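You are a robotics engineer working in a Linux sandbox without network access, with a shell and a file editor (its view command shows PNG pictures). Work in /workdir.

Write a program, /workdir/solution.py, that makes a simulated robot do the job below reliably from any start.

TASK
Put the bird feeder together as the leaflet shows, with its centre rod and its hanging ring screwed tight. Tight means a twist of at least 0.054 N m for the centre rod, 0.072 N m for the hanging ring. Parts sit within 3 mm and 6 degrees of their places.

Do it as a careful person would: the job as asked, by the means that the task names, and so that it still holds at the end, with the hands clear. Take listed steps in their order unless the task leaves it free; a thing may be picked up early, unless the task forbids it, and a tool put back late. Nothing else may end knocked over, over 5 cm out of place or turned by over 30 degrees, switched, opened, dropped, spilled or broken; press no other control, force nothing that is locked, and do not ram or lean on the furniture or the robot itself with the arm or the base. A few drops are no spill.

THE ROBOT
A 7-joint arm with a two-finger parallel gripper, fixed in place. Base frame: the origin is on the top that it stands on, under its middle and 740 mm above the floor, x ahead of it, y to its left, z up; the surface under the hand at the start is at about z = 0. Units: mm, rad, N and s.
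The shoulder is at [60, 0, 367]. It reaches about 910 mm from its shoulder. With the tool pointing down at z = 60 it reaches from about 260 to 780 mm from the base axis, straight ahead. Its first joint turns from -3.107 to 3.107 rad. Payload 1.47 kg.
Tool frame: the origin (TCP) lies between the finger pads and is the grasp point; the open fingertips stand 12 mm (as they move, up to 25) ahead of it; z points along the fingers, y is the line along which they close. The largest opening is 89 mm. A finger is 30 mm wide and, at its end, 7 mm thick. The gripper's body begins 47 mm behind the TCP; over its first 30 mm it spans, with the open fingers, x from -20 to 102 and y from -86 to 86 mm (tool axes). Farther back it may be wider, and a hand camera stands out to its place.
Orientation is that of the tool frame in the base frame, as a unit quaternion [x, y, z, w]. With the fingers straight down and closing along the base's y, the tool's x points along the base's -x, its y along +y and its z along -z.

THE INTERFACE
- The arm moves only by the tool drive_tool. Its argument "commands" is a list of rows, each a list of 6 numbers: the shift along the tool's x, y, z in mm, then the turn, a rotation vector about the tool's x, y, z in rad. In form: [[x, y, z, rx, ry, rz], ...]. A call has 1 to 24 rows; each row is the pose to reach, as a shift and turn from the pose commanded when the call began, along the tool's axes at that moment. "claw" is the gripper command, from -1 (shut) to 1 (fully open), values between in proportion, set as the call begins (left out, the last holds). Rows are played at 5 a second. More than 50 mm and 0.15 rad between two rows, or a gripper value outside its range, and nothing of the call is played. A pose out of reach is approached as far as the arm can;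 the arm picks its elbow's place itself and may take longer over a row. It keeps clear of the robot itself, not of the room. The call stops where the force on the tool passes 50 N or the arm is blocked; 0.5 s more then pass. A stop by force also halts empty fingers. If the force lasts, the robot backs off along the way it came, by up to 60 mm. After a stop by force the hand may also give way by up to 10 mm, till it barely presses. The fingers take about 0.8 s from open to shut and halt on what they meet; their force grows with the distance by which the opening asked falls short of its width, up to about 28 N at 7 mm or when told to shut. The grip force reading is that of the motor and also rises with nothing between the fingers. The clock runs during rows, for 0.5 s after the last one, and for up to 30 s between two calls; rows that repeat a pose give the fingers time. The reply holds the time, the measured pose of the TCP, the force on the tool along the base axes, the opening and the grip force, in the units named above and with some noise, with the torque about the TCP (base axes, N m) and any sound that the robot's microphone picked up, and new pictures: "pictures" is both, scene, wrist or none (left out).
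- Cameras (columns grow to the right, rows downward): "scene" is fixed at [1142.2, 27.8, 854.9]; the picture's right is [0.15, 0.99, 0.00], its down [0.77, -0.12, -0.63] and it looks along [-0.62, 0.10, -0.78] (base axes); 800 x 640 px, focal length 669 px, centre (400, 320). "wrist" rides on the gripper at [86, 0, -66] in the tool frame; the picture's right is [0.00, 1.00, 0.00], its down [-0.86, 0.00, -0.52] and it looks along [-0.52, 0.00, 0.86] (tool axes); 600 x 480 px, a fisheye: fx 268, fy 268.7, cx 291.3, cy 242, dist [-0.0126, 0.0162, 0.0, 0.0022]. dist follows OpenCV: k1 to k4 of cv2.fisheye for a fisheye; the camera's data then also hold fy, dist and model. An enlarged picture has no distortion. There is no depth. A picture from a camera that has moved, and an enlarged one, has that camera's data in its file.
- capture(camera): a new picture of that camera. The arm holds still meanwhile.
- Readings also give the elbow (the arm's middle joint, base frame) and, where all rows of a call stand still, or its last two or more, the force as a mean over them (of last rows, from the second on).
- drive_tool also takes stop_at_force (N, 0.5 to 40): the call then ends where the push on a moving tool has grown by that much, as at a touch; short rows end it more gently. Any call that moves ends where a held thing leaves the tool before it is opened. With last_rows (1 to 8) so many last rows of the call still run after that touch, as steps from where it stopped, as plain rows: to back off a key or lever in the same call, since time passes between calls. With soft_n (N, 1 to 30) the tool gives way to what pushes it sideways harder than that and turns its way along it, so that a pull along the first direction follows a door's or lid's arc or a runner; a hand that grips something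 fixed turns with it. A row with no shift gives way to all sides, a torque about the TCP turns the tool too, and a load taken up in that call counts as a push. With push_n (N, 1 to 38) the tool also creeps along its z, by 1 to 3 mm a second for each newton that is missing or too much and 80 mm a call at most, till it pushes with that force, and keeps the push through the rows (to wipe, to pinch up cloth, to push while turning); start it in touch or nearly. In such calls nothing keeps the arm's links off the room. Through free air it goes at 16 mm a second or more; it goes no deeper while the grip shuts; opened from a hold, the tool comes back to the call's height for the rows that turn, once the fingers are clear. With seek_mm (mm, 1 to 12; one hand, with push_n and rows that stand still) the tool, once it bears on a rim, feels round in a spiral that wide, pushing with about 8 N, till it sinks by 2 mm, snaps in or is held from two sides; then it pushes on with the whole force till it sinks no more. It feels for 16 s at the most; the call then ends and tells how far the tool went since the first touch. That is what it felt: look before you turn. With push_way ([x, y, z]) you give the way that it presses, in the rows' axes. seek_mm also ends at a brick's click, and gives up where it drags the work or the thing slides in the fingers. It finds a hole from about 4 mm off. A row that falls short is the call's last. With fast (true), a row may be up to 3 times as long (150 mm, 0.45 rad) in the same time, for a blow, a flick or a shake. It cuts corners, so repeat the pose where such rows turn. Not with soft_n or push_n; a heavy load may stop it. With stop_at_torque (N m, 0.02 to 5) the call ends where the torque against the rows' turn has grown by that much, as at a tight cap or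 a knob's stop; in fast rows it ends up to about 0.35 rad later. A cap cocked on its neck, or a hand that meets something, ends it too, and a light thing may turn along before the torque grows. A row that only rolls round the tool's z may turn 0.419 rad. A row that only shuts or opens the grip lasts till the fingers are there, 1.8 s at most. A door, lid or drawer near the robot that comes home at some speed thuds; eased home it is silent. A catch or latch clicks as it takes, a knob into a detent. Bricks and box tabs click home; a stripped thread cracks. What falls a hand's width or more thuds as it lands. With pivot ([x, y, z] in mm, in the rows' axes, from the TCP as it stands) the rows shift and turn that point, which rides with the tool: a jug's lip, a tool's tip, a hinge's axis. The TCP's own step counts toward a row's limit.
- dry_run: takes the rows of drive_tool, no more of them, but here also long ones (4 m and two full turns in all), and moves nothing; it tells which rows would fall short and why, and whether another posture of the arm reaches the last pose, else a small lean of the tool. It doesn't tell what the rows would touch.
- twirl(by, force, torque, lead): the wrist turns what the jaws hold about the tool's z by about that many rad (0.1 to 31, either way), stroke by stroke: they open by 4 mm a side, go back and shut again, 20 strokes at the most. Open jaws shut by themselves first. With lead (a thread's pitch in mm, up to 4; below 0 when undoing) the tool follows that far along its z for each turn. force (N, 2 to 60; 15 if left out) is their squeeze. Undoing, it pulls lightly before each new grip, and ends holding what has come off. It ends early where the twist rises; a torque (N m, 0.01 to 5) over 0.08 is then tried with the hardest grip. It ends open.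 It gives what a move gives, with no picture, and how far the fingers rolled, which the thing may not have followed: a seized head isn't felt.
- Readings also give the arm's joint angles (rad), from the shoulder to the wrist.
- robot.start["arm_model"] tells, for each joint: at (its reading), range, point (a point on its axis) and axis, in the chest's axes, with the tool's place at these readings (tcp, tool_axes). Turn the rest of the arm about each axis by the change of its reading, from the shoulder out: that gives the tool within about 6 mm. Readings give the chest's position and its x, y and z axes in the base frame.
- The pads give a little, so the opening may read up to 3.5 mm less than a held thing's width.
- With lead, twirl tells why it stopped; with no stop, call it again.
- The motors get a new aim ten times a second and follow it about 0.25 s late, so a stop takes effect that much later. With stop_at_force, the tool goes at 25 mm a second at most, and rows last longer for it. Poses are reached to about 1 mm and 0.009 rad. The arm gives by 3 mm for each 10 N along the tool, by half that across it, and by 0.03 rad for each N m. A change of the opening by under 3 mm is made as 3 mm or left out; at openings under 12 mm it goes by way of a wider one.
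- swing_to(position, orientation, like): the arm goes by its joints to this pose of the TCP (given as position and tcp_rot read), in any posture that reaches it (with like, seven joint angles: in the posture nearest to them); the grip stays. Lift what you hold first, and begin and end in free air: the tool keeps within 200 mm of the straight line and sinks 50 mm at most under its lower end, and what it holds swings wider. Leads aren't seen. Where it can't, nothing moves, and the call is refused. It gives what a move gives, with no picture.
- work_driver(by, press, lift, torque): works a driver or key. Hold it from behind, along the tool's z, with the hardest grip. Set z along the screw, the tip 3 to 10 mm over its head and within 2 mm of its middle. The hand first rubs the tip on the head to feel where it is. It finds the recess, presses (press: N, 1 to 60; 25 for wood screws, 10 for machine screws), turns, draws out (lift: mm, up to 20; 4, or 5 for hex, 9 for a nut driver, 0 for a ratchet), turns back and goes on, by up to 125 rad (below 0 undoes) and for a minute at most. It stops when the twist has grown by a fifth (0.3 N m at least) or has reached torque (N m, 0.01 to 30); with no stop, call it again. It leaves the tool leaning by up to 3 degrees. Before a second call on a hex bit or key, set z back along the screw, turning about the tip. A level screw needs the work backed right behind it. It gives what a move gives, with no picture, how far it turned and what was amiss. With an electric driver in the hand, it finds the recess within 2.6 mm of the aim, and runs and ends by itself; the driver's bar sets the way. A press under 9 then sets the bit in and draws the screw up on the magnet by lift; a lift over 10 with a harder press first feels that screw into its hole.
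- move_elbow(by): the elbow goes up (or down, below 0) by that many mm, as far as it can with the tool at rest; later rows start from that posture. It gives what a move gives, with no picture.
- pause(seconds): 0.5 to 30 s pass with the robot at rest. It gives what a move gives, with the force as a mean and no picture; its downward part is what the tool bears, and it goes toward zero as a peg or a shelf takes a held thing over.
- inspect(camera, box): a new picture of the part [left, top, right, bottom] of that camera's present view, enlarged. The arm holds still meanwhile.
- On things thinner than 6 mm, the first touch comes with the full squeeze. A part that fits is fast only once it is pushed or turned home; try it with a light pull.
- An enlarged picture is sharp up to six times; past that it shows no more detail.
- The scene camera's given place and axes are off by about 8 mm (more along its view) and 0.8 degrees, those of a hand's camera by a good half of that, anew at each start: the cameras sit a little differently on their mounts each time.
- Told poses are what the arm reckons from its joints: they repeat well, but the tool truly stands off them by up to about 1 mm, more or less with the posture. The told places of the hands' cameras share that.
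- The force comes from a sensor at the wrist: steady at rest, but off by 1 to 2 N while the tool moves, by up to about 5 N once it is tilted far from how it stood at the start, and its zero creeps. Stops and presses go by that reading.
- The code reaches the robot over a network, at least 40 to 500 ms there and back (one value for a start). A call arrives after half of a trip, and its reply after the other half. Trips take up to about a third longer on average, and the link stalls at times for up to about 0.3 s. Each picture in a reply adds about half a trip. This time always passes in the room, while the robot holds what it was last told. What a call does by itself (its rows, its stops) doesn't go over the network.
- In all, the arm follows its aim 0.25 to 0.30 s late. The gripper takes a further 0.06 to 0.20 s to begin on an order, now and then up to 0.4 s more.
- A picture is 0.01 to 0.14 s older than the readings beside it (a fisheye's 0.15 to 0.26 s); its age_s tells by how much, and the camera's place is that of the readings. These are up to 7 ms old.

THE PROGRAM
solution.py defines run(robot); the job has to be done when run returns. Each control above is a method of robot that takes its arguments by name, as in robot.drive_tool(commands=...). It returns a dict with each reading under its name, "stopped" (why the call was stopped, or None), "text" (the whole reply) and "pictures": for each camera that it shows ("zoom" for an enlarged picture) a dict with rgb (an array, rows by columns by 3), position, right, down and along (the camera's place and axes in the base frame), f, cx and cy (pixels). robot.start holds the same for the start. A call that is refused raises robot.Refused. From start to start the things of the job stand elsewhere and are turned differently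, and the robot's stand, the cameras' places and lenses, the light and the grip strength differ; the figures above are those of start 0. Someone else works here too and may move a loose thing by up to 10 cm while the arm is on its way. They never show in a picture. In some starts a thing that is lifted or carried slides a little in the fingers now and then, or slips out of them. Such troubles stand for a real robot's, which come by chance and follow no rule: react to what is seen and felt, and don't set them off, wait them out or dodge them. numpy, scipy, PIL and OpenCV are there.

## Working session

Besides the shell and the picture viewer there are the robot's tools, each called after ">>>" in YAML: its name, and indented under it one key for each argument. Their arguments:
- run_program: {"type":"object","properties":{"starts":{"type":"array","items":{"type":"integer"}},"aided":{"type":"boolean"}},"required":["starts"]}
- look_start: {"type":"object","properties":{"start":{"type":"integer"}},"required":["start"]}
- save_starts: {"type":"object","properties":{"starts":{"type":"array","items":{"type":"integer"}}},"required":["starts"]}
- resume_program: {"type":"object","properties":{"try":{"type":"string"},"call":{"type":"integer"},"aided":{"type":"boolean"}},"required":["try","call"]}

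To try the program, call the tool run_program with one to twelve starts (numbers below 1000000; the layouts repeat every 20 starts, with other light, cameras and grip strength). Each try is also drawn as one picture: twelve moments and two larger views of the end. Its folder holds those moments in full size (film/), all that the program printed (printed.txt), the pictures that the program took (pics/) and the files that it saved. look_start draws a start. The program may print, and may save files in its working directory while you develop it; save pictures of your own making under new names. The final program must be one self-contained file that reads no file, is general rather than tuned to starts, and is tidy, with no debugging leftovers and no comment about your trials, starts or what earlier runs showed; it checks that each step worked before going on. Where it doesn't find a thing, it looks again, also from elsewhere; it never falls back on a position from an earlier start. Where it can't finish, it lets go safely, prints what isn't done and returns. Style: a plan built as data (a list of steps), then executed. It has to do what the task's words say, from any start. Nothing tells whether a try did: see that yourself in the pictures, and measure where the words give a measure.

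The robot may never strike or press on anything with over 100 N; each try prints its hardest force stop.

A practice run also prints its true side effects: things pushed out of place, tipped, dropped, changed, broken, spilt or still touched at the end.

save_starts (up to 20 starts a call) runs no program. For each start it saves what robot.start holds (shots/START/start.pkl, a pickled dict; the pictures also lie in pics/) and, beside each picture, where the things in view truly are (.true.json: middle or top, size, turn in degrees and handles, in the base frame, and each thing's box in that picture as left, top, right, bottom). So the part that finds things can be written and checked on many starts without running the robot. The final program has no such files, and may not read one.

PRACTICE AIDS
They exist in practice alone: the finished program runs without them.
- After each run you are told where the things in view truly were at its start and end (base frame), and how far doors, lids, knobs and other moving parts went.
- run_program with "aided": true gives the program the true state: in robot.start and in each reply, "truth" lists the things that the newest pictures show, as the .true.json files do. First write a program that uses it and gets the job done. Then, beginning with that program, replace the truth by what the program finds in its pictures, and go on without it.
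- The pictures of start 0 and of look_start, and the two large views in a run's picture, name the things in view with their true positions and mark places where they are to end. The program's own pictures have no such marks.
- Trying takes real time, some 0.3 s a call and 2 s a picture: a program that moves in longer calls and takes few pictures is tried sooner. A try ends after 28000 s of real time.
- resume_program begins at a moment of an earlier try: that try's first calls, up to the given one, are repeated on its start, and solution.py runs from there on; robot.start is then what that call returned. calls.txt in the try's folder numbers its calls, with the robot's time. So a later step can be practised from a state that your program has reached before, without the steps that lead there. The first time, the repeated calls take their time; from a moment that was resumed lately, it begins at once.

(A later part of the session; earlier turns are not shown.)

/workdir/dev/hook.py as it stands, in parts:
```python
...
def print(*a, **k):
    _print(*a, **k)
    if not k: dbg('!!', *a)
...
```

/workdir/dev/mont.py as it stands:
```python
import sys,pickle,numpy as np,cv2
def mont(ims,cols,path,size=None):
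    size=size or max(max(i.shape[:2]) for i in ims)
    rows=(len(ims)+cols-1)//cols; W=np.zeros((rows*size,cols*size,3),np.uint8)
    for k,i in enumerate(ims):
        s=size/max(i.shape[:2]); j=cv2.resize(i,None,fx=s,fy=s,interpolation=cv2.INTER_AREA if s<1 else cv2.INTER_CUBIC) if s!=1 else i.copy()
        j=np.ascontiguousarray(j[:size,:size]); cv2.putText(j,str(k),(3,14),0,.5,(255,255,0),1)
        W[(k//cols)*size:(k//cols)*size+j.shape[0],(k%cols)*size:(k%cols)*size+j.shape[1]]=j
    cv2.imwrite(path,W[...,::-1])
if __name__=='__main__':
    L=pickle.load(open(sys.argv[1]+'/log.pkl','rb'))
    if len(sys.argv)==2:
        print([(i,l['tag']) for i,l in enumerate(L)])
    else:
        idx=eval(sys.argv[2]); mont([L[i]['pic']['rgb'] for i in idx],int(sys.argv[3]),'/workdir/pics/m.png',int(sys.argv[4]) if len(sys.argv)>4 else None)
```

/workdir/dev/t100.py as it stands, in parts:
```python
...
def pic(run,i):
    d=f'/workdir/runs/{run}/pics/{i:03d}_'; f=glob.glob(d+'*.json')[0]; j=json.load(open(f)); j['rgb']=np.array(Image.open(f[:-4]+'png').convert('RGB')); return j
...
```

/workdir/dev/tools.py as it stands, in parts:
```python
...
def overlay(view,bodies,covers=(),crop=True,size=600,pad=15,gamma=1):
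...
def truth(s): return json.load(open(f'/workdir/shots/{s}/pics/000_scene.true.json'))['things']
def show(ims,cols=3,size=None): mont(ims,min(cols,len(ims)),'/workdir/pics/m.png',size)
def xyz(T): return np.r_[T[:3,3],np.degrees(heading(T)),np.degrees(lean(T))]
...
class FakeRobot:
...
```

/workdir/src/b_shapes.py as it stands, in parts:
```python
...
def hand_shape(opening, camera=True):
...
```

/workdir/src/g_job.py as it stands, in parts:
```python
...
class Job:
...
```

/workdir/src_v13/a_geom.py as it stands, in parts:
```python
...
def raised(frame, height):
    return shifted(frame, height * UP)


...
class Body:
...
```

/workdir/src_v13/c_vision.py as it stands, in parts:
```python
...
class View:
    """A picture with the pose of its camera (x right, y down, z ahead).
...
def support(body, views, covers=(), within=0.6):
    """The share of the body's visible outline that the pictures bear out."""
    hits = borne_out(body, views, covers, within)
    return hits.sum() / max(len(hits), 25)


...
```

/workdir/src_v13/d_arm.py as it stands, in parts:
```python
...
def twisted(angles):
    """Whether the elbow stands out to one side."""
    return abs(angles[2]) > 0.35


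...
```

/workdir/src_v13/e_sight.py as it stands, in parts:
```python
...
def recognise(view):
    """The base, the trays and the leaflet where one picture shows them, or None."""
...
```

```bash
cd /workdir; cat src/e_sight.py
```

```text
# ---------------------------------------------------------------- finding the things

# Where to look first for the things around the feeder base: in its frame, and how far around.
AROUND_BASE = {"rack": ((220, -90, 0), 90), "tray": ((-260, -20, 0), 90), "leaflet": ((0, 200, 0), 130)}

# How far a fit may be expected to shift and turn a thing.
FLAT = (3, 3, 0.2, 0.001, 0.001, 0.03)
SLIGHT = (1.5, 1.5, 0.5, 0.001, 0.001, 0.012)
ON_ITS_FOOT = (2, 2, 0.1, 0.04, 0.002, 0.04)
SEATED = (0.6, 0.6, 0.6, 0.008, 0.008, 0.015)
IN_PADS = (1.5, 1.5, 0.3, 0.02, 0.02, 0.02)
ON_PADS = (1.5, 1.5, 0.3, 0.002, 0.002, 0.02)

# Shares of a part's outline that the pictures bear out: it is worth a closer look, it counts as seen, a search ends.
LIKELY, SHOWN, SURE = 0.5, 0.6, 0.68

# A search that finds nothing for sure is made anew from other sides, and over another radius.
SEARCHES = (((1.0, -1.0), 180), ((0.3, -1.7), 250), ((1.7, -0.3), 210))


def kind_of(name):
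    return name.split()[0]


def later_seats(step):
    """The seats of the parts of the same kind that come later; a part may stand in one of them for a new grip."""
    return [later.seat for later in PLAN[PLAN.index(step) + 1:] if kind_of(later.name) == kind_of(step.name)]


def recognise(view):
    """The base, the trays and the leaflet where one picture shows them, or None."""
    def shown(body):
        return support(body, [view], within=2)

    bases = [search(Body(SHAPES["base"], pose(spot)), [view], 60, np.pi / 4, finest=2) for spot in green_spots(view)]
    for base in sorted(bases, key=shown, reverse=True):
        guesses = [{name: search(Body(SHAPES[name], base.pose @ spin(side) @ pose(place)), [view], reach, 0.25, finest=3)
                    for name, (place, reach) in AROUND_BASE.items()} for side in QUARTERS]
        found = max(guesses, key=lambda guess: sum(map(shown, guess.values())))
        dbg("recognise", "%.2f" % shown(base), xyz(base.pose), ["%.2f" % shown(body) for body in found.values()])
        if shown(base) > 0.5 and np.mean([shown(body) for body in found.values()]) > 0.5:
            return dict(found, base=base)
    return None


def guesses(kind, body, views):
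    """Poses to try for a part that was seen at one: the same, end for end, on its side, at rest close by, and turned."""
    length = body.lengthwise
    yield from (body, turned(body, body.centre, np.pi * unit(np.cross(length, UP))))
    if body.shape.clear:
        yield turned(body, body.centre, np.pi / 2 * body.pose[:3, 1])
    for tilt in KINDS[kind].tilts[::-1]:
        yield from hunt(kind, views, body.centre * (1, 1, 0) + 3 * UP, 40, rad(tilt))[:2]
    for twist in (np.pi * UP, 0.5 * length, -0.5 * length, np.pi * length, 0.2 * UP, -0.2 * UP):
        yield turned(body, body.centre, twist)


class Sight:
    """Looks for the things and keeps their places up to date. feeder names the parts that are in place."""

    def __init__(self, arm, space):
        self.arm, self.space, self.things = arm, space, space.things
        self.feeder, self.mistaken, self.fruitless = ["base"], [], 0

    def viewpoint(self, point, distance, side, pitch, earlier):
        """A free tool pose from which the hand camera faces a point, apart from earlier views."""
        joints, eye, ahead = self.arm.joints, self.arm.mount[:3, 3], self.arm.mount[:3, 2]
        options = itertools.product(np.arange(-2.0, 2.01, 0.25), (-0.3, 0, 0.25, 0.5, 0.75, 1.0), (1.0, 1.3, 1.7))
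        screens = [self.things[name] for name in ("leaflet", "stand")]
        for turned, tilt, scale in sorted(options, key=lambda o: abs(o[0] - side) + 1.5 * abs(o[1] - pitch) + 2 * o[2]):
            axes = pointing_down(joints.bearing(point) + turned, tilt)
            tool = pose(point - axes @ (eye + scale * distance * ahead), axes)
            if any(unit(point - view.eye) @ axes @ ahead > np.cos(0.42) for view in earlier):
                continue
            angles = joints.solve(tool)
            if (angles is not None and joints.strain(angles) < 0.25
                    and not any(body.hides(point[None], carry(tool, eye))[0] for body in screens)
                    and self.space.free(tool, angles, WIDEST, 25)):
                return tool
        raise Trouble("no viewpoint is in reach")

    def views(self, points, distance, margin, sides, pitch, slack=0.0):
        """Pictures of some points from several sides, which agree with each other to about slack."""
        views, middle = [], (points.min(0) + points.max(0)) / 2
        for side in sides if self.arm.angles[6] * sides[0] < 0 else sides[::-1]:
            self.space.travel(self.viewpoint(middle, distance, side, pitch, views))
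            if self.arm.held:
                self.arm.rest()
            else:
                self.arm.fingers(WIDEST)
            views.append(self.arm.look(points, margin))
            views[-1].slack = slack
        return views

    def views_afar(self, points, margin, sides=(1.0, -1.0)):
        """Two pictures of a wide area."""
        return self.views(points, 370, margin, sides, 0.25, slack=0.8)

    def covers(self, *names):
        """All that may hide the named things."""
        return self.space.others(*names) + ([self.arm.load] if self.arm.held else [])

    def shows(self, name, body, views):
        """How well the pictures bear out a part's outline and colour, from 0 to 1."""
        colour = colouring(body, views, kind_of(name))[0]
        return support(body, views, self.covers(name)) * min(0.4 + 2 * colour, 1)

    # The first look round

    def sketch(self):
        """Places the base, the trays and the leaflet roughly. As the room isn't known yet, the hand only rises for this."""
        arm = self.arm
        for height in (420, 490):
            arm.line(raised(arm.tool, max(height - arm.tool[2, 3], 0)), rest=2)
            scene = View(arm.robot.capture(camera="scene")["pictures"]["scene"], covers=[arm.hand])
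            found = recognise(scene) or recognise(arm.view(arm.robot.capture(camera="wrist")["pictures"]["wrist"]))
            if found:
                self.things.update(found, room=Body(SHAPES["room"], found["rack"].pose))
                for kind, holders in HOLDERS.items():
                    for number, holder in enumerate(holders, 1):
                        self.things[f"{kind} {number}"] = Body(SHAPES[kind], found["rack"].pose @ holder)
                return scene
        raise Trouble("the feeder base and the trays were not found")

    def calibrate(self):
        """Finds how the hand camera really sits, from pictures of the base all around.

        The base's x is taken away from the robot, so that the panes that are hardest to reach come first.
        """
        base, mount, views, apparent = self.things["base"], self.arm.mount, [], []
        way = -1 if self.arm.angles[6] > 0 else 1
        for side, pitch, reach in ((1.9, 0, 60), (0.7, 0.5, 20), (-0.5, 0, 20), (-1.9, 0, 20)):
            views += self.views(base.vertices, 230, reach, [way * side], pitch)
            base = at_best_range(search(base, views[-1:], reach, 0.08), views[-1], 18)
            base = refine(base, views[-1:], (5, 5, 5, 0.01, 0.01, 0.03), windows=(2, 1.5, 1, 1))
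            dbg("base view %.2f" % support(base, views[-1:]), xyz(base.pose))
            if support(base, views[-1:]) < 0.5:
                raise Trouble("the feeder base is not where it was seen")
            apparent.append(base.pose)
            base = Body(base.shape, level(base.pose))

        def unpack(numbers):
            return mount @ nudge(numbers[:6], (6,) * 3 + (0.01,) * 3), base.pose @ nudge(numbers[6:], (9, 9, 0.15, 0, 0, 0.03))

        def placed(numbers):
            camera, place = unpack(numbers)
            return [view.pose @ inv(view.tool @ camera) @ place for view in views]

        numbers = fit_outlines([(base.shape, view, ()) for view in views], placed, 12, (1.0, 1.5, 1.0, 1.0, 0.8, 0.8), apparent)
        dbg("calibrated", np.array([support(Body(base.shape, at), [view], within=0.9) for at, view in zip(placed(numbers), views)]), xyz(unpack(numbers)[1]))
        if min(support(Body(base.shape, at), [view], within=0.9) for at, view in zip(placed(numbers), views)) < 0.6:
            raise Trouble("the pictures of the feeder base do not agree")
        self.arm.mount, place = unpack(numbers)
        table = sample(views[1].colours(), views[1].project(base.centre + 108 * around(UP, 60)))
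        self.arm.tint = np.median(table, 0) * (1, 1, 0)
        shift = (place - self.things["base"].pose)[:3, 3] * (1, 1, 0)
        for body in self.space.others("base", *FIXED):
            body.pose = shifted(body.pose, shift)
        outward = self.arm.joints.bearing(place[:3, 3])
        self.things["base"].pose = level(place) @ spin(min(QUARTERS, key=lambda side: abs(wrap(heading(place) + side - outward))))

    def survey(self):
        """Finds the base, the trays, the leaflet and the parts."""
        scene = self.sketch()
        self.calibrate()
        for tray in ("rack", "tray"):
            views = self.relocate(tray, 60)
            names = [step.name for step in PLAN[::-1] if (kind_of(step.name) in HOLDERS) == (tray == "rack")]
            lost = [name for name in names if name not in self.things or self.near(name, self.things[name].pose, views)[0] < SHOWN]
            dbg("survey", tray, xyz(self.things[tray].pose), "lost", lost)
            for name in lost:
                self.things.pop(name, None)
            for name in lost:
                shown, body = self.spot(name, views, self.things[tray].centre, 230)
                if shown > LIKELY:
                    self.things[name] = body
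        measured = [self.things["base"], *self.space.others("base", "leaflet", *FIXED)]
        register(scene, Body(Group(measured), measured[0].pose), 60)
        self.things["leaflet"] = search(self.things["leaflet"], [scene], 35, 0.08, finest=2)
        self.arm.scene = scene

    # The base and the trays

    def members(self, guide):
        return self.feeder if guide == "base" else [guide]

    def whole(self, guide):
        """The feeder as far as it is built, or a tray, as one body."""
        return Body(Group([self.things[name] for name in self.members(guide)]), self.things[guide].pose)

    def follow(self, guide, views):
        """The pose in which the feeder or a tray appears in pictures, or None if it is not about where it was."""
        body, covers = self.whole(guide), self.covers(*self.members(guide))
        if len(borne_out(body, views, covers)) < 30:
            return body.pose
        seen, shown = refit(body, views, SLIGHT, covers, 6, 0.05)
        dbg("follow", guide, "%.2f" % shown, (xyz(seen.pose) - xyz(body.pose))[:4])
        if shown < 0.42:
            return None
        self.space.move(guide, seen.pose)
        return seen.pose

    def relocate(self, guide, reach=110.0):
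        """Looks for the feeder or a tray from two sides, and once more over a wider area if in doubt; returns the pictures."""
        for reach, enough in ((reach, SHOWN), (130, LIKELY)):
            body = self.whole(guide)
            views = self.views_afar(body.vertices, reach)
            fits = [refine(search(body, views, part, part / 300), views, FLAT) for part in (reach / 2, reach)]
            shown, seen = max(((support(fit, views, within=1.2), fit) for fit in fits), key=score)
            dbg("relocate", guide, "%.2f" % shown, xyz(seen.pose), [round(support(fit, views, within=1.2), 2) for fit in fits])
            if shown > enough:
                self.space.move(guide, seen.pose)
                return views
        raise Trouble(f"the {guide} was not found")

    # The parts

    def near(self, name, place, views):
        """How well a part shows very near a pose, upright or leaning in a holder; and the part as it is seen there."""
        body, covers, wobble = Body(SHAPES[kind_of(name)], place), self.covers(name), KINDS[kind_of(name)].wobble
        fits = []
        for angle in {0, wobble, -wobble}:
            seen = refine(turned(body, carry(place, 9 * UP), angle * place[:3, 0]), views, SEATED, covers)
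            fits.append((support(seen, views, covers) - 0.1 * (angle != 0), seen))
        return max(fits, key=score)

    def above(self, name, place, views, reach):
        """The same for a part that may not have sunk all the way down to the pose."""
        lifted = best_of([Body(SHAPES[kind_of(name)], place)], views, self.covers(name), np.outer(np.arange(2, reach), UP), 1.0)
        down, up = (self.near(name, at, views) for at in (place, lifted.pose))
        dbg("above", name, "%.2f" % down[0], (down[1].pose - place)[:3, 3], "%.2f" % up[0], (up[1].pose - place)[2, 3].round(1))
        return up if up[0] > down[0] + 0.12 else down

    def fit_loose(self, name, body, views, reach):
        """A loose part as the pictures show it: standing on the floor under it, or else leaning."""
        covers, length = self.covers(name), KINDS[kind_of(name)].length
        if length and lean(body.pose) > np.pi / 2:
            body = Body(body.shape, body.pose @ upended(length))
        leaning = lean_into_place(body, views, covers, reach)
        fits = [(self.shows(name, leaning, views) - 0.08, leaning)] if lean(leaning.pose) > 0.06 else []
        for start in (body, leaning):
            if lean(start.pose) < 0.3:
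                standing = Body(body.shape, level(start.pose, self.space.floor_at(start.centre)))
                standing = refine(search(standing, views, reach, 0.25, covers), views, FLAT, covers)
                standing.pose = level(standing.pose, self.space.floor_at(standing.centre))
                fits.append((self.shows(name, standing, views), standing))
        return max(fits, key=score)[1]

    def doubt(self, shown, body):
        """A sighting counts for less where one like it has proved false."""
        return shown - 0.15 * sum(other.shape is body.shape and alike(body, other) for other in self.mistaken), body

    def at_rest(self, name, body, views):
        """A loose part as a sighting, which counts for less if the part could not rest so."""
        dbg("  loose %.2f" % self.shows(name, body, views), xyz(body.pose), self.space.steady(name, body))
        return self.doubt(self.shows(name, body, views) * (1 if self.space.steady(name, body) else 0.6), body)

    def spot(self, name, views, middle, reach, best=(0, None)):
        """The best sighting of a part whose place isn't known: in a holder, standing, lying, or leaning in the rack."""
        kind, rack, bare = kind_of(name), self.things["rack"], [view.without(self.covers(name)) for view in views]
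        for holder in (rack.pose @ holder for holder in HOLDERS.get(kind, ())):
            if self.space.vacant(kind, holder, name):
                shown, body = self.near(name, holder, views)
                best = max(best, self.doubt(shown + 0.12, body), key=score)
        for tilt in KINDS[kind].tilts:
            if best[0] < (0.62 if tilt and kind not in HOLDERS else 0.8):
                for body in hunt(kind, bare, middle * (1, 1, 0) + 3 * UP, reach, rad(tilt)):
                    if best[0] < 0.8:
                        best = max(best, self.at_rest(name, self.fit_loose(name, body, bare, 9), bare), key=score)
        if SHAPES[kind].clear and best[0] < 0.8 and norm(rack.centre - middle) < reach:
            for body in hunt_in_row(kind, bare, rack.pose):
                body = refine(body, views, ON_ITS_FOOT, self.covers(name), pose(body.pose[:3, 3], rack.pose[:3, :3]), (3, 2, 1.1, 0.7))
                best = max(best, self.at_rest(name, body, bare), key=score)
        dbg("spot", name, "%.2f" % best[0], best[1] and xyz(best[1].pose))
        return best

    def find(self, step, place):
        """Looks for a part around a place, then all over the work: in a seat, in a holder or loose."""
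        name, best, (sides, radius) = step.name, (0, None), SEARCHES[self.fruitless % len(SEARCHES)]
        middles = sorted((self.things[guide].centre for guide in GUIDES), key=lambda middle: norm(middle - place))
        for middle in (place, *middles):
            middle = middle * (1, 1, 0) + 20 * UP
            views = self.views_afar(middle + radius * around(UP, 8), 20, sides)
            for guide in GUIDES:
                if norm(self.things[guide].centre - middle) < 220 and self.follow(guide, views) is None:
                    self.relocate(guide)
            base = self.things["base"].pose
            seats = [step.seat @ spin(angle) for angle in (np.arange(0, np.pi, 0.2) if name == "ring" else [0])]
            seats += [seat for seat in later_seats(step) if self.space.vacant(kind_of(name), base @ seat, name)]
            finds = [self.above(name, base @ seat, views, step.mouth - seat[2, 3]) for seat in seats]
            best = max([best, *(self.doubt(*find) for find in finds if find[0] > SHOWN)], key=score)
            best = self.spot(name, views, middle, radius + 30, best)
            if best[0] > SURE:
                break
        self.fruitless += best[0] < SURE
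        if best[0] < LIKELY:
            self.mistaken.clear()
            raise Trouble("the part was not found")
        self.things[name] = best[1]

    def keep(self, name, shown, body, complaint):
        """Notes a part's place if it shows well enough there, and else forgets it."""
        if shown < SHOWN:
            raise Trouble(complaint, self.forget(name))
        self.things[name] = body

    def forget(self, name):
        """Gives up a part's place as false; returns where that was."""
        self.mistaken.append(self.things.pop(name))
        return self.mistaken[-1].centre

    def study(self, name):
        """Measures a part that lies or leans, from three sides and close by.

        A pose in which it could not rest counts less, and one that a known part has doesn't count.
        """
        body, best, covers = self.things[name], (0, None), self.covers(name)
        views = self.views(body.vertices, 220, 25, (1.5, 0.0, -1.5), 0.1, slack=0.6)
        for count, guess in enumerate(guesses(kind_of(name), body, views)):
            seen = by_its_ends(self.fit_loose(name, guess, views, 8), views, covers)
            if all(norm(seen.centre - other.centre) > 8 for other in covers if other.shape is seen.shape):
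                best = max(best, (support(seen, views, covers) - 0.15 * (not self.space.steady(name, seen)), seen), key=score)
            dbg("study", name, "%.2f" % support(seen, views, covers), xyz(seen.pose), seen.centre, self.space.steady(name, seen))
            if count and best[0] > 0.86:
                break
        self.keep(name, *best, "the part is not where it was seen")
        self.space.unsink(self.things[name])

    def confirm(self, name):
        """Measures a part from where the hand hovers over it. A standing pane shows edge on: what bears it tells more."""
        body, guide = self.things[name], self.space.bearer(self.things[name].centre)
        if guide and body.shape.clear and lean(body.pose) < 0.2:
            return self.check(name, guide, inv(self.things[guide].pose) @ body.pose, 3)
        views = [self.arm.look(body.vertices, 14)]
        seen, shown = refit(body, views, FLAT, self.covers(name), 5, 0.06)
        dbg("confirm", name, "%.2f" % shown, (xyz(seen.pose) - xyz(body.pose))[:4])
        self.keep(name, shown, seen, "the part is not where it was seen")

    def check(self, name, guide, seat, reach):
        """Looks whether a part stands at a pose in the guide's frame, or above it."""
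        views = [self.arm.look(self.things[name].vertices, 20), self.arm.look(self.whole(guide).vertices, 10)]
        frame = self.follow(guide, views)
        if frame is None:
            views = self.relocate(guide)
            frame = self.things[guide].pose
        shown, seen = self.above(name, frame @ seat, views, reach)
        seen.pose = self.things[guide].pose @ inv(frame) @ seen.pose
        self.keep(name, shown, seen, "the part does not show in its place")

    def side_view(self, guide, frame):
        """The fixed camera's view of the part in the fingers, set right by the feeder or the tray under it."""
        points = self.arm.load.vertices
        under = guide and Body(self.whole(guide).shape, frame)
        if under:
            points = np.r_[points, under.vertices[norm((under.vertices - points.mean(0))[:, :2], axis=1) < 110]]
        view = self.arm.watch(points, 15)
        if under:
            register(view, under, 6, self.covers(*self.members(guide)))
            dbg("side view %.2f" % support(under, [view], self.covers(*self.members(guide))), carry(inv(view.pose), under.centre) - carry(inv(self.arm.scene.pose), under.centre), 1000 * turn_of(inv(view.pose) @ self.arm.scene.pose))
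        view.slack = 0.7 if under else 2.0
        return view

    def measure_load(self, views, grip, doubted=False):
        """Measures how the part sits in the fingers, where it may have slid or rolled; tells whether it shows there."""
        load, covers = self.arm.load, self.space.others()
        freedom = ON_PADS if load.shape.flat else IN_PADS
        pads = pose(carry(load.pose, grip.point), self.arm.tool[:3, :3] @ turn((np.pi / 2, 0, 0)))
        for reach, swing in ((8, 0.2), (25, 1.2)):
            rivals = [search(load, views, reach, swing, covers, pads, 0.7), load]
            for k, axis in itertools.product((0, 1), np.eye(3)):
                pivot, axis = carry(rivals[k].pose, grip.point), rivals[k].pose[:3, :3] @ axis
                if abs(axis @ pads[:3, 2]) < 0.3 and not load.shape.flat:
                    rolls = [turned(rivals[k], pivot, angle * axis) for angle in grid(swing, 0.025)]
                    rivals[k] = best_of(rolls, views, covers, np.zeros((1, 3)), 1.0)
            slides = np.r_[np.outer(either(4, 8, 12), UP), np.outer(either(2.5, 5, 8), unit(np.cross(pads[:3, 2], UP)))]
            rivals += [Body(load.shape, shifted(load.pose, slide)) for slide in slides]
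            seen, shown = best_fit(load, rivals, views, freedom, covers, pads, 4 if doubted else 12)
            if shown > 0.7:
                break
        dbg("load %.2f" % shown, (inv(pads) @ seen.pose @ inv(load.pose) @ pads)[:3, 3], np.degrees(turn_of(inv(pads) @ seen.pose @ inv(load.pose) @ pads)), ["%.2f/%d" % (support(seen, [view], covers), len(borne_out(seen, [view], covers))) for view in views])
        if shown > 0.5:
            self.arm.hold(load.shape, seen.pose)
        return shown > 0.5

    def review(self):
        """Looks at the finished feeder from three sides; names the parts that do not show in their places."""
        views = self.views(self.whole("base").vertices, 330, 15, (1.7, 0.0, -1.7), 0.5)
        if self.follow("base", views) is None:
            return list(self.feeder)
        hits = {name: borne_out(self.things[name], views, self.covers(name), 1.5) for name in self.feeder}
        dbg("review", {name: (len(hit), round(hit.mean(), 2) if len(hit) else 0) for name, hit in hits.items()})
        return [name for name, hit in hits.items() if len(hit) > 30 and hit.mean() < 0.3]
```

```bash
cd /workdir; cat src/g_job.py src/z_run.py
```

```text
# ---------------------------------------------------------------- the job

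ATTEMPTS = 24
TOUCH = 8.0
PITCH = 1.0

# While screwing, the hand aims this much too low: its push keeps the base from turning along.
PRESS = 3.0

# Where a part that has landed on a rim is tried next.
POKES = [np.eye(4), spin(0.014), spin(-0.014),
         *(pose(way) for way in 0.9 * around(UP, 4)), *(pose(way) for way in 1.8 * around(UP, 8))]

# How far a pane that jams between its posts is swayed to either side, try by try.
SWAYS = (2.2, 2.7)

# A thread is turned to an ample multiple of its least twist; if the fingers slip before, the lesser one will do.
AMPLE, ENOUGH = 1.75, 1.35


class Job:
    def __init__(self, robot):
        self.arm = Arm(robot)
        self.space = Space(self.arm)
        self.things = self.space.things
        self.sight = Sight(self.arm, self.space)
        self.planner = Planner(self.space)
        self.move, self.misses, self.passed, self.tight = None, 0, collections.Counter(), set()

    @property
    def grip(self):
        """The grip as the part now sits in the fingers."""
        return replace(self.move.grip, tool=inv(self.arm.held.pose))

    def withdraw(self):
        """Draws the hand, and what it holds, out from among the things."""
        arm = self.arm
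        for _ in range(8):
            if self.space.hand_clear(arm.tool, arm.opening, 4) and norm(arm.force) < 10:
                return
            arm.line(raised(arm.tool, 25) if arm.held else backed(arm.tool, 25), 5, stop_at_force=15)

    # Taking and letting go

    def hover(self, name, part, grip):
        """Goes to where the open fingers point at a part; part is its pose, turned to suit the grip."""
        self.things[name].pose = part
        if abs(self.arm.opening - grip.opening) > 3:
            self.arm.fingers(grip.opening)
        self.space.travel(backed(part @ grip.tool, HOVER))
        self.arm.rest()

    def reach(self, name, grip):
        arm, tool = self.arm, self.things[name].pose @ grip.tool
        arm.line(backed(tool, 40), rest=0)
        if not arm.line(tool, 4, stop_at_force=7) and apart(arm.tool, tool) > 2.5:
            self.back_off(grip, "the fingers met something on their way")

    def clamp(self, name, grip):
        self.arm.fingers(KINDS[kind_of(name)].shut)
        dbg("gap", self.arm.opening, self.arm.force)
        if self.arm.empty:
            self.back_off(grip)
            raise Trouble("the fingers closed on nothing", self.sight.forget(name))
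        if not -min(3.8, 0.6 * grip.width) < self.arm.opening - grip.width < 2.5:
            self.back_off(grip, "the fingers did not close on the part")

    def back_off(self, grip, complaint=None):
        """Opens the fingers and draws them back; with a complaint, that grip is trusted less from now on."""
        arm, tool = self.arm, self.arm.tool
        if arm.opening < grip.opening - 3:
            arm.fingers(grip.opening)
        arm.line(backed(tool, 25), 8, rest=0)
        arm.line(backed(tool, HOVER), rest=3)
        if complaint:
            self.planner.failed.append(tool)
            raise Trouble(complaint)

    def pass_over(self, name):
        """Takes a spare part in place of one without a grip. When all have had their turn, it is looked for anew."""
        things = self.things
        spares = [other for other in things if kind_of(other) == kind_of(name) and other not in self.sight.feeder]
        self.passed[name] += 1
        if self.passed[name] % len(spares):
            things.update(zip(spares, np.roll([things[other] for other in spares], 1)))
        else:
            self.sight.forget(name)

    def pick(self, step):
        """Takes the part, or else a spare one of its kind, and lifts it clear. If it slides far at that, it is put back."""
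        arm, name, things = self.arm, step.name, self.things
        if lean(things[name].pose) > KINDS[kind_of(name)].wobble + 0.06:
            self.sight.study(name)
        self.move = move = self.planner.choose(step)
        if move is None:
            self.pass_over(name)
            raise Trouble("no grip is in reach")
        dbg("plan", name, "final" if move.place.final else move.place.guide, "grip", KINDS[kind_of(name)].grips.index(move.grip), xyz(move.start @ move.grip.tool)[:4])
        self.hover(name, move.start, move.grip)
        self.sight.confirm(name)
        if apart(things[name].pose, move.start) > 5:
            return
        lift = self.planner.lift(name)
        self.reach(name, move.grip)
        self.clamp(name, move.grip)
        arm.hold(things[name].shape, things.pop(name).pose)
        arm.held.pose[1, 3] = inv(move.grip.tool)[1, 3]
        try:
            lifted = arm.line(shifted(arm.tool, lift), 5, stop_at_force=14)
        except Trouble:
            if arm.held:
                self.let_down()
            raise
        if not lifted:
            raise Trouble(f"the lift was stopped: {arm.stopped}")

    # Putting

    def aim(self, step):
        """Brings the part over its place and measures both; returns the pose that it is to end in."""
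        arm = self.arm
        for _ in range(4):
            place, seat = self.move.place, self.move.seat
            goal = self.planner.frame(place) @ seat
            tool = goal @ inv(arm.held.pose)
            self.space.travel(raised(tool, place.entry + 20))
            arm.rest()
            close = arm.look(np.r_[arm.load.vertices, raised(goal, place.entry)[:3, 3] + 30 * around(UP, 6)], 10)
            frame = self.planner.frame(place)
            if place.guide:
                frame = self.sight.follow(place.guide, [close, arm.look(self.sight.whole(place.guide).vertices, 10)])
            if frame is None:
                self.sight.relocate(place.guide)
                self.replan(step)
                continue
            views = [close, self.sight.side_view(place.guide, frame)]
            if not self.sight.measure_load(views, self.move.grip, doubted=self.misses > 1):
                arm.fingers(0)
                raise Trouble("the part does not show in the fingers")
            goal = frame @ seat
            if distance(goal @ inv(arm.held.pose), tool) < 8:
                return goal
            self.replan(step)
        raise Trouble("the part and its place do not keep still")

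    def replan(self, step, direct=True):
        """Plans anew for the part as it now sits in the fingers."""
        move = self.planner.choose(step, self.grip, direct)
        dbg("replan", move and (move.place.final, move.place.guide))
        if move is None:
            raise Trouble("no place is in reach with this grip")
        self.move = move

    def lower(self, goal, place, depth):
        """Lowers the part into its place.

        It feels for the seat by as much as depth. Where it lands on a rim, it is lifted off and tried a little aside.
        A touch higher than any rim shows that it hangs lower in the fingers than it seemed.
        """
        arm, height, pokes = self.arm, place.entry + 20, list(POKES)
        while pokes:
            tried = goal @ pokes.pop(0)
            tool = tried @ inv(arm.held.pose)
            arm.line(raised(tool, height), 6)
            arm.line(raised(tool, -depth), 1.5, rest=0, stop_at_force=TOUCH)
            before, height = height, (arm.load.pose - goal)[2, 3]
            dbg("lower", (arm.load.pose - goal)[:3, 3], arm.force)
            if height < -3:
                raise Trouble("nothing bears the part in its place")
            if height > place.entry + 3:
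                arm.hold(arm.held.shape, raised(arm.load.pose, place.entry - height))
                height = place.entry
            if height < place.play:
                return
            if arm.held.shape.clear and height < place.entry - 25:
                return self.work_in(tried, place, depth)
            if height < before - 7 and len(pokes) < len(POKES) - 1:
                goal, pokes = tried, POKES[1:]
            height += 2.5
        raise Trouble("the part does not go in")

    def work_in(self, goal, place, depth):
        """Frees a pane that has missed a groove and forces its posts apart.

        It is drawn most of the way up and sways as it comes down again, so that the loose posts fall in line with it.
        """
        arm, shares = self.arm, np.linspace(0, 1, 24)
        for sway in SWAYS:
            arm.line(raised(goal, place.entry - 12) @ inv(arm.held.pose), 3)
            for depths in (12 + 8 * shares, 20 + 16 * shares):
                asides = sway * np.sin(2 * np.pi * shares)
                arm.path([goal @ pose((0, aside, place.entry - down)) @ inv(arm.held.pose) for aside, down in zip(asides, depths)],
                         stop_at_force=TOUCH)
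                dbg("sway", sway, (arm.load.pose - goal)[:3, 3], arm.force, arm.stopped)
            arm.line(raised(goal, -depth) @ inv(arm.held.pose), 1.5, rest=0, stop_at_force=TOUCH)
            dbg("worked in", (arm.load.pose - goal)[:3, 3], arm.force)
            if (arm.load.pose - goal)[2, 3] < place.play + 1.5:
                return
        raise Trouble("the part jams between the posts")

    def put(self, step):
        """Sets the part in its place, lets go and looks at it. After repeated misses it is set aside for a new grip."""
        arm, name = self.arm, step.name
        self.misses += 1
        if self.misses > 6:
            raise Trouble("the part was set down", self.set_down(name))
        if self.misses == 4:
            self.replan(step, direct=False)
        goal = self.aim(step)
        place, seat = self.move.place, self.move.seat
        self.lower(goal, place, 0 if place.drop or KINDS[kind_of(name)].shut else 8)
        if place.final and step.thread:
            seat = seat @ spin(-self.start_thread(name))
        self.things[name], arm.held, self.misses = arm.load, None, 0
        self.back_off(self.move.grip)
        if place.guide:
            self.sight.check(name, place.guide, raised(seat, -place.drop), place.entry + place.drop + 4)
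        else:
            self.sight.study(name)

    def set_down(self, name):
        """Sets the part on a free spot just as it is held; returns where that was."""
        arm, bearing = self.arm, self.arm.joints.bearing
        for spot in (place.seat[:3, 3] for place in self.planner.spots(name, 0, [0])):
            tool = spin(bearing(spot) - bearing(arm.tool[:3, 3])) @ arm.tool
            load = Body(arm.held.shape, tool @ arm.held.pose)
            tool = shifted(tool, spot + 15 * UP - (*load.centre[:2], load.vertices[:, 2].min()))
            angles = arm.joints.solve(tool)
            if angles is not None and self.space.free(tool, angles, self.move.grip.opening, 3):
                self.space.travel(raised(tool, 40))
                self.let_down()
                return spot
        raise Trouble("there is no room to set the part down")

    def let_down(self):
        """Lowers the part until something bears it, and lets go."""
        arm = self.arm
        arm.line(raised(arm.tool, -30 - arm.load.vertices[:, 2].min()), 2, stop_at_force=TOUCH)
        arm.held, self.misses = None, 0
        self.back_off(self.move.grip)

    # Screwing

    def start_thread(self, name):
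        """Gives a part on its thread a first turn, as far as its grip allows; returns the angle."""
        arm, grip = self.arm, self.grip
        start = arm.aim @ arm.held.pose
        poses = [raised(start @ spin(-angle), -0.5 - PITCH * angle / (2 * np.pi)) for angle in np.arange(0, 1.5, 0.1)]
        poses = poses[:1] + list(itertools.takewhile(lambda part: self.planner.at_ease(name, part, grip), poses[1:]))
        arm.path([part @ grip.tool for part in poses], stop_at_force=12)
        dbg("start thread", len(poses), arm.force, arm.moment, arm.stopped)
        return heading(inv(arm.load.pose) @ start)

    def stroke(self, step, position, zero):
        """Turns to the end of the wrist's way, and on by small steps if the part resists; tells whether it is tight."""
        arm, twists = self.arm, []
        arm.roll(max(np.pi / 2 - arm.joints.wrist_turn(arm.aim), 0), position, 0.3, stop_at_torque=0.08)
        dbg("stroke", arm.tool[:3, 3] - position, arm.force, round(arm.moment[2] - zero, 3), "STOP" if arm.stopped else "")
        if not arm.stopped and arm.moment[2] - zero < 0.6 * step.twist:
            return False
        for _ in range(8):
            arm.roll(0.1, position, 0.3)
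            twists.append(arm.moment[2] - zero)
            if sum(twist > AMPLE * step.twist for twist in twists) == 2:
                break
        dbg("twists", np.array(twists) * 1000)
        return np.mean(sorted(twists)[-3:]) > ENOUGH * step.twist

    def on_axis(self, name):
        """A part's pose in the base's frame, set upright on the centre line."""
        local = inv(self.things["base"].pose) @ self.things[name].pose
        return pose(local[2, 3] * UP, (0, 0, heading(local)))

    def screw(self, step):
        """Screws a part home that stands on its thread, half a turn to each grip."""
        arm, name, part, base = self.arm, step.name, self.things[step.name], self.things["base"]
        grip, wrist_turn = KINDS[kind_of(name)].grips[0], arm.joints.wrist_turn
        around_it = replace(grip, width=2 * norm(part.shape.vertices[:, :2], axis=1).max())
        self.hover(name, self.planner.cheapest(name, base.pose @ self.on_axis(name), grip, UP)[1], grip)
        self.sight.check(name, "base", self.on_axis(name), 6)
        part = self.things[name]
        part.pose = base.pose @ self.on_axis(name)
        self.reach(name, grip)
        for _ in range(2 * step.thread + 10):
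            zero, start, position = arm.moment[2], wrist_turn(arm.aim), (part.pose @ grip.tool)[:3, 3]
            self.clamp(name, grip)
            tight = self.stroke(step, position - PRESS * UP, zero)
            angle = wrist_turn(arm.aim) - start
            sunk = min(PITCH * angle / (2 * np.pi), (part.pose - step.seat)[2, 3])
            part.pose = raised(part.pose @ spin(-angle), -sunk)
            if tight:
                dbg("tight with", (part.pose - step.seat)[2, 3].round(2), "mm left")
                self.back_off(around_it)
                self.sight.check(name, "base", level(self.on_axis(name), step.seat[2, 3]), step.thread + 2)
                if (self.things[name].pose - step.seat)[2, 3] > 2.6:
                    raise Trouble("the part is tight but not down")
                return self.tight.add(name)
            arm.fingers(around_it.opening)
            arm.roll(-np.pi * (wrist_turn(arm.aim) > 0.9), position - sunk * UP, 0.39)
        self.back_off(around_it, "the part does not get tight")

    # The steps

    def is_home(self, step):
        """Whether the part stands in its seat, or on its thread."""
        miss = inv(self.things["base"].pose @ step.seat) @ self.things[step.name].pose
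        if step.thread:
            return norm(miss[:2, 3]) < 6 and lean(miss) < 0.2 and miss[2, 3] < step.thread + 3
        return norm(miss[:3, 3]) < 2.6 and lean(miss) < 0.07

    def survey(self):
        for _ in range(3):
            try:
                return self.sight.survey()
            except Trouble as trouble:
                print(f"looking round: {trouble}")
        raise Trouble("the things of the job were not found")

    def fit(self, step):
        """Does whatever the part needs next, until it is in its place."""
        name = step.name
        clue = self.things["rack" if kind_of(name) in HOLDERS else "tray"].centre
        for _ in range(ATTEMPTS):
            try:
                self.withdraw()
                if self.arm.held:
                    self.put(step)
                elif name not in self.things:
                    self.sight.find(step, clue)
                elif not self.is_home(step):
                    self.pick(step)
                elif step.thread and name not in self.tight:
                    self.screw(step)
                else:
                    seat = level(self.on_axis(name), step.seat[2, 3]) if step.thread else step.seat
                    self.things[name].pose = self.things["base"].pose @ seat
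                    return self.sight.feeder.append(name)
            except Trouble as trouble:
                print(f"{name}: {trouble}")
                clue = clue if trouble.place is None else trouble.place
        raise Trouble(f"the {name} could not be fitted")

    def leave(self, name):
        """Sets down what is still in the fingers, on a free spot or else right below, and lifts the hand clear."""
        arm = self.arm
        with contextlib.suppress(Trouble):
            self.withdraw()
            if arm.held:
                self.set_down(name)
        with contextlib.suppress(Trouble):
            if arm.held:
                self.let_down()
        arm.line(raised(arm.tool, max(300 - arm.tool[2, 3], 0)), 5, stop_at_force=15)


def run(robot):
    job = Job(robot)
    undone = [step.name for step in PLAN]
    try:
        job.survey()
        for step in PLAN:
            job.fit(step)
            undone.remove(step.name)
        undone = job.sight.review()
    except (Trouble, robot.Refused) as trouble:
        print(f"stopped: {trouble}")
        job.leave(undone[0] if undone else None)
    print(f"not done: {', '.join(undone)}" if undone else "the feeder is complete")
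```

```bash
cd /workdir; cat dev/tools.py; cat dev/t100.py; cat dev/m.py; cat runs/039_start1025/printed.txt; cat runs/039_start1025/calls.txt; cat runs/039_start1023/printed.txt
```

```text
import sys,pickle,glob,json; sys.path.insert(0,'/workdir/dev')
import numpy as np
np.set_printoptions(precision=2,suppress=True,linewidth=200)
for f in sorted(glob.glob('/workdir/src/*.py')): exec(compile(open(f).read(),f,'exec'),globals())
from mont import mont
M0=np.array([[0,1,0],[-.8557,0,-.5175],[-.5175,0,.8557]]).T; m0=np.array([86,0,-66.])
def overlay(view,bodies,covers=(),crop=True,size=600,pad=15,gamma=1):
    U=[view.project(visible_edges(b,view,covers,3)[0]) for b in bodies]; A=np.vstack(U)
    lo,hi=np.zeros(2,int),view.size
    if crop and len(A): lo=np.maximum(A.min(0)-pad,0).astype(int); hi=np.minimum(A.max(0)+pad,view.size).astype(int)
    im=view.rgb[lo[1]:hi[1],lo[0]:hi[0]]; k=size/max(im.shape[:2]); im=cv2.resize(im,None,fx=k,fy=k,interpolation=cv2.INTER_CUBIC)
    if gamma!=1: im=(255*(im/255.)**gamma).astype(np.uint8)
    for j,V in enumerate(U):
        for u in (V-lo+.5)*k-.5: cv2.circle(im,tuple((u*16).astype(int).tolist()),11,[(255,0,255),(0,255,255),(255,255,0)][j%3],-1,16,4)
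    return im
def oldview(l,cal=pickle.load(open('/workdir/dev/cal0.pkl','rb'))):
    if l['camera']=='scene': return View(l['pic'])
    T=told_pose(l['pic'])[:3,:3]@M0.T
    return View(l['pic'],pose(l['pic']['position']-T@m0-[1.2,-1.2,0],T),pose(m0+cal[3:],turn(cal[:3])@M0))
def start(s): return pickle.load(open(f'/workdir/shots/{s}/start.pkl','rb'))
def truth(s): return json.load(open(f'/workdir/shots/{s}/pics/000_scene.true.json'))['things']
def show(ims,cols=3,size=None): mont(ims,min(cols,len(ims)),'/workdir/pics/m.png',size)
def xyz(T): return np.r_[T[:3,3],np.degrees(heading(T)),np.degrees(lean(T))]
def load(run):
    import os
    d=f'/workdir/runs/{run}/'; L=pickle.load(open(d+'log.pkl','rb')) if os.path.exists(d+'log.pkl') else {}
    if 'views' not in L:
        L['views']=[]
        with open(d+'log.stream','rb') as f:
            while f.peek(1): L['views'].append(pickle.load(f))
        L.setdefault('things',L['views'][-1]['things'])
    return L
def logview(l,mount=None):
    v=View(l['pic'],l['tool'],l['mount'] if mount is None else mount,[Body(hand_shape(round(l['opening']),False),l['tool'])] if l['tool'] is not None else [],l.get('tint',(-.08,.08,0)))
    if l['tool'] is None and l.get('scene') is not None: v.pose=l['scene']; v.covers=[Body(hand_shape(round(l['opening'])),l['at'])]
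    return v
def bodies(l): return {n:Body(SHAPES[n.split()[0]],p) for n,p in l['things'].items()}
class FakeRobot:
    def __init__(s,n): s.start=start(n)
def fake(n,things=None,mount=None,tool=None):
    arm=Arm(FakeRobot(n)); sp=Space(arm)
    if things: sp.things.update({k:Body(SHAPES[k.split()[0]],p.copy()) for k,p in things.items()})
    if mount is not None: arm.mount=mount
    if tool is not None: arm.tool=tool; arm.angles=arm.joints.solve(tool)
    return arm,sp
def dbg(*a): print(*a)
# replay the checks after a pane's release on the final run's pictures (mount from the dev run of the same start)
from tools import *
import tools
tools.dbg=lambda *a:None
from PIL import Image
def pic(run,i):
    d=f'/workdir/runs/{run}/pics/{i:03d}_'; f=glob.glob(d+'*.json')[0]; j=json.load(open(f)); j['rgb']=np.array(Image.open(f[:-4]+'png').convert('RGB')); return j
def setup(s,i,npanes):
    L=load(f'038_start{s}'); k=[k for k,l in enumerate(L['views']) if l['tool'] is not None and l['things'] and l['call']>200][3]; l=L['views'][k]
    told=inv(l['tool'])@told_pose(l['pic']); job=Job(FakeRobot(5)); job.arm.mount=l['mount']; job.arm.tint=l['tint']; job.things.update(bodies(l))
    off=(told_pose(l['pic'])[:3,3]-carry(l['tool'],m0))
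    V=[]
    for j in (i,i+1):
        p=pic(f'037_start{s}',j); T=told_pose(p); R=T[:3,:3]@told[:3,:3].T; tool=pose(T[:3,3]-off-R@m0,R)
        V.append(View(p,tool,l['mount'],[Body(hand_shape(17,False),tool)],l['tint']))
    base=job.things['base'].pose; S=job.sight
    for st in PLAN[:6+npanes]:
        job.things[st.name]=Body(SHAPES[kind_of(st.name)],base@st.seat); S.feeder.append(st.name)
    for n in ('pane 1','pane 2','pane 3','pane 4'):
        if n not in S.feeder: job.things.pop(n,None)
    b=refine(search(job.things['base'],V,10,.1),V,FLAT); job.space.move('base',b.pose)
    return job,V
if __name__=='__main__':
  for s,i,n,what in ((1005,295,0,'W'),(1005,348,0,'W'),(1005,371,1,'ok'),(1005,410,2,'W'),(1009,321,0,'W'),(1009,345,1,'ok'),(1009,369,2,'W'),(1011,309,0,'ok'),(1011,335,1,'ok'),(1011,365,2,'W')):
    job,V=setup(s,i,n); S=job.sight; st=PLAN[6+n]; name=st.name
    job.things[name]=Body(SHAPES['pane'],job.things['base'].pose@st.seat)
    frame=S.follow('base',V); frame=job.things['base'].pose if frame is None else frame; place=frame@st.seat; cov=S.covers(name)
    lifted=best_of([Body(SHAPES['pane'],place)],V,cov,np.outer(np.arange(2,86),UP),1.0)
    res=[S.near(name,at,V) for at in (place,lifted.pose,raised(place,11))]
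    posts=[]
    for p in ('post 1','post 2','post 3','post 4'):
        b=Body(SHAPES['post'],frame@[x for x in PLAN if x.name==p][0].seat); x=carry(inv(place),b.centre)
        if abs(x[1])<5:
            c=S.covers(p); ax=np.sign(x[0])*place[:3,1]
            posts.append([round(support(refine(turned(b,carry(b.pose,9*UP),a*ax),V,SEATED,c),V,c),2) for a in (0,.035,.07)])
    print(s,i,what,[('%.2f'%r[0],round((r[1].pose-place)[2,3],1),round(sum(evidence(r[1],v,cov) for v in V))) for r in res],posts,flush=True)
import sys,glob,cv2,numpy as np
run=sys.argv[1]; ims=[]; w=int(sys.argv[3]) if len(sys.argv)>3 else 5; s=1600//w
for i in eval('['+sys.argv[2]+']'):
    f=glob.glob('/workdir/runs/%s/pics/%03d_*.png'%(run,i))
    if not f: continue
    im=cv2.imread(f[0]); k=s/max(im.shape[:2]); im=cv2.resize(im,None,fx=k,fy=k,interpolation=cv2.INTER_AREA)
    im=(255*(im/255.)**.75).astype(np.uint8); o=np.zeros((s,s,3),np.uint8); o[:im.shape[0],:im.shape[1]]=im[:s,:s]
    cv2.putText(o,str(i),(4,18),0,.6,(0,255,255),2); ims.append(o)
while len(ims)%w: ims.append(ims[0]*0)
cv2.imwrite('/workdir/pics/m.png',np.vstack([np.hstack(ims[i:i+w]) for i in range(0,len(ims),w)]))
looking round: there is no clear way for the arm
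looking round: there is no clear way for the arm
looking round: there is no clear way for the arm
stopped: the things of the job were not found
not done: rod 1, cone, post 1, post 2, post 3, post 4, pane 1, pane 2, pane 3, pane 4, perch 1, perch 2, perch 3, perch 4, frame, roof, washer, ring
1 1.9 s drive_tool
2 2.2 s capture
3 7.7 s drive_tool
4 7.9 s capture
5 13.3 s drive_tool
6 13.6 s capture
7 18.9 s drive_tool
pane 1: the part is not where it was seen
perch 2: no grip is in reach
perch 2: no grip is in reach
perch 2: the part is not where it was seen
perch 2: the part was not found
perch 2: the part is not where it was seen
perch 2: the part was not found
perch 2: the part is not where it was seen
perch 2: the part is not where it was seen
perch 2: the part was not found
perch 2: the part is not where it was seen
perch 2: the part is not where it was seen
perch 2: the part was not found
perch 2: the part was not found
perch 2: the part is not where it was seen
perch 2: the part was not found
perch 2: the part is not where it was seen
stopped: the perch 2 could not be fitted
not done: perch 2, perch 3, perch 4, frame, roof, washer, ring
```

```bash
cd /workdir/dev; cat > t110.py <<'E'
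from t100 import *
import tools
s=1025
job=Job(FakeRobot(s)); arm=job.arm
print('start',xyz(arm.tool),arm.angles, 'twisted',twisted(arm.angles))
for t in truth(s):
    if any(k in t['name'] for k in ('leaflet','base','tray','rack','stand','card')): print(t)
p=pic('039_start1025',2)
scene=View(p,covers=[Body(hand_shape(89),raised(arm.tool,420-arm.tool[2,3]))])
found=recognise(scene)
for k,b in found.items(): print(k,xyz(b.pose),'%.2f'%support(b,[scene],within=2))
pickle.dump({k:b.pose for k,b in found.items()},open('/tmp/f1025.pkl','wb'))
show([overlay(scene,list(found.values()),crop=False,size=1000)],1,1000)
E
time python3 t110.py; ls /workdir/runs/039_start1025/ /workdir/runs/039_start1025/pics; sed -n 1,60p /workdir/src/b_shapes.py >/dev/null; grep -n "leaflet\|\"room\"\|\"mast\"\|\"stand\"" -A2 /workdir/src/b_shapes.py
```

```text
start [460.1 -51.  303.7 180.  180. ] [-1.65 -0.9   1.23  2.25  0.85  1.39  2.33] twisted True
{'name': 'feeder base', 'centre': [426.0, 63.0, 13.0], 'size': [182.0, 182.0, 26.0], 'yaw': 38.0, 'tilt': 0, 'foot_top_z': [0.0, 26.0], 'box': [264, 280, 427, 393]}
rack [663.06 136.36   0.    45.1    0.  ] 0.85
tray [ 250.06 -144.1     0.     46.15    0.  ] 0.91
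leaflet [355.54 229.35   0.    44.19   0.  ] 0.70
base [406.4   66.     0.    37.49   0.  ] 0.86
/workdir/runs/039_start1025/:
calls.txt
film
film.png
pics
printed.txt
solution.py

/workdir/runs/039_start1025/pics:
000_scene.json
000_scene.png
000_wrist.json
000_wrist.png
002_scene.json
002_scene.png
005_scene.json
005_scene.png
008_scene.json
008_scene.png
135:def leaflet_shape():
136:    """The standing leaflet; its frame lies in the middle of its lower edge."""
137-    shape = Shape()
138-    foot, top, back = (np.array([[-208.0, y, z], [208.0, y, z]]) for y, z in ((0, 0), (140, 267), (200, 0)))
--
197:    "leaflet": leaflet_shape(), "stand": stand_shape(), "mast": mast_shape(), "room": room_shape(),
198-}
199-
real	0m5.643s
user	0m5.454s
sys	0m0.322s
```

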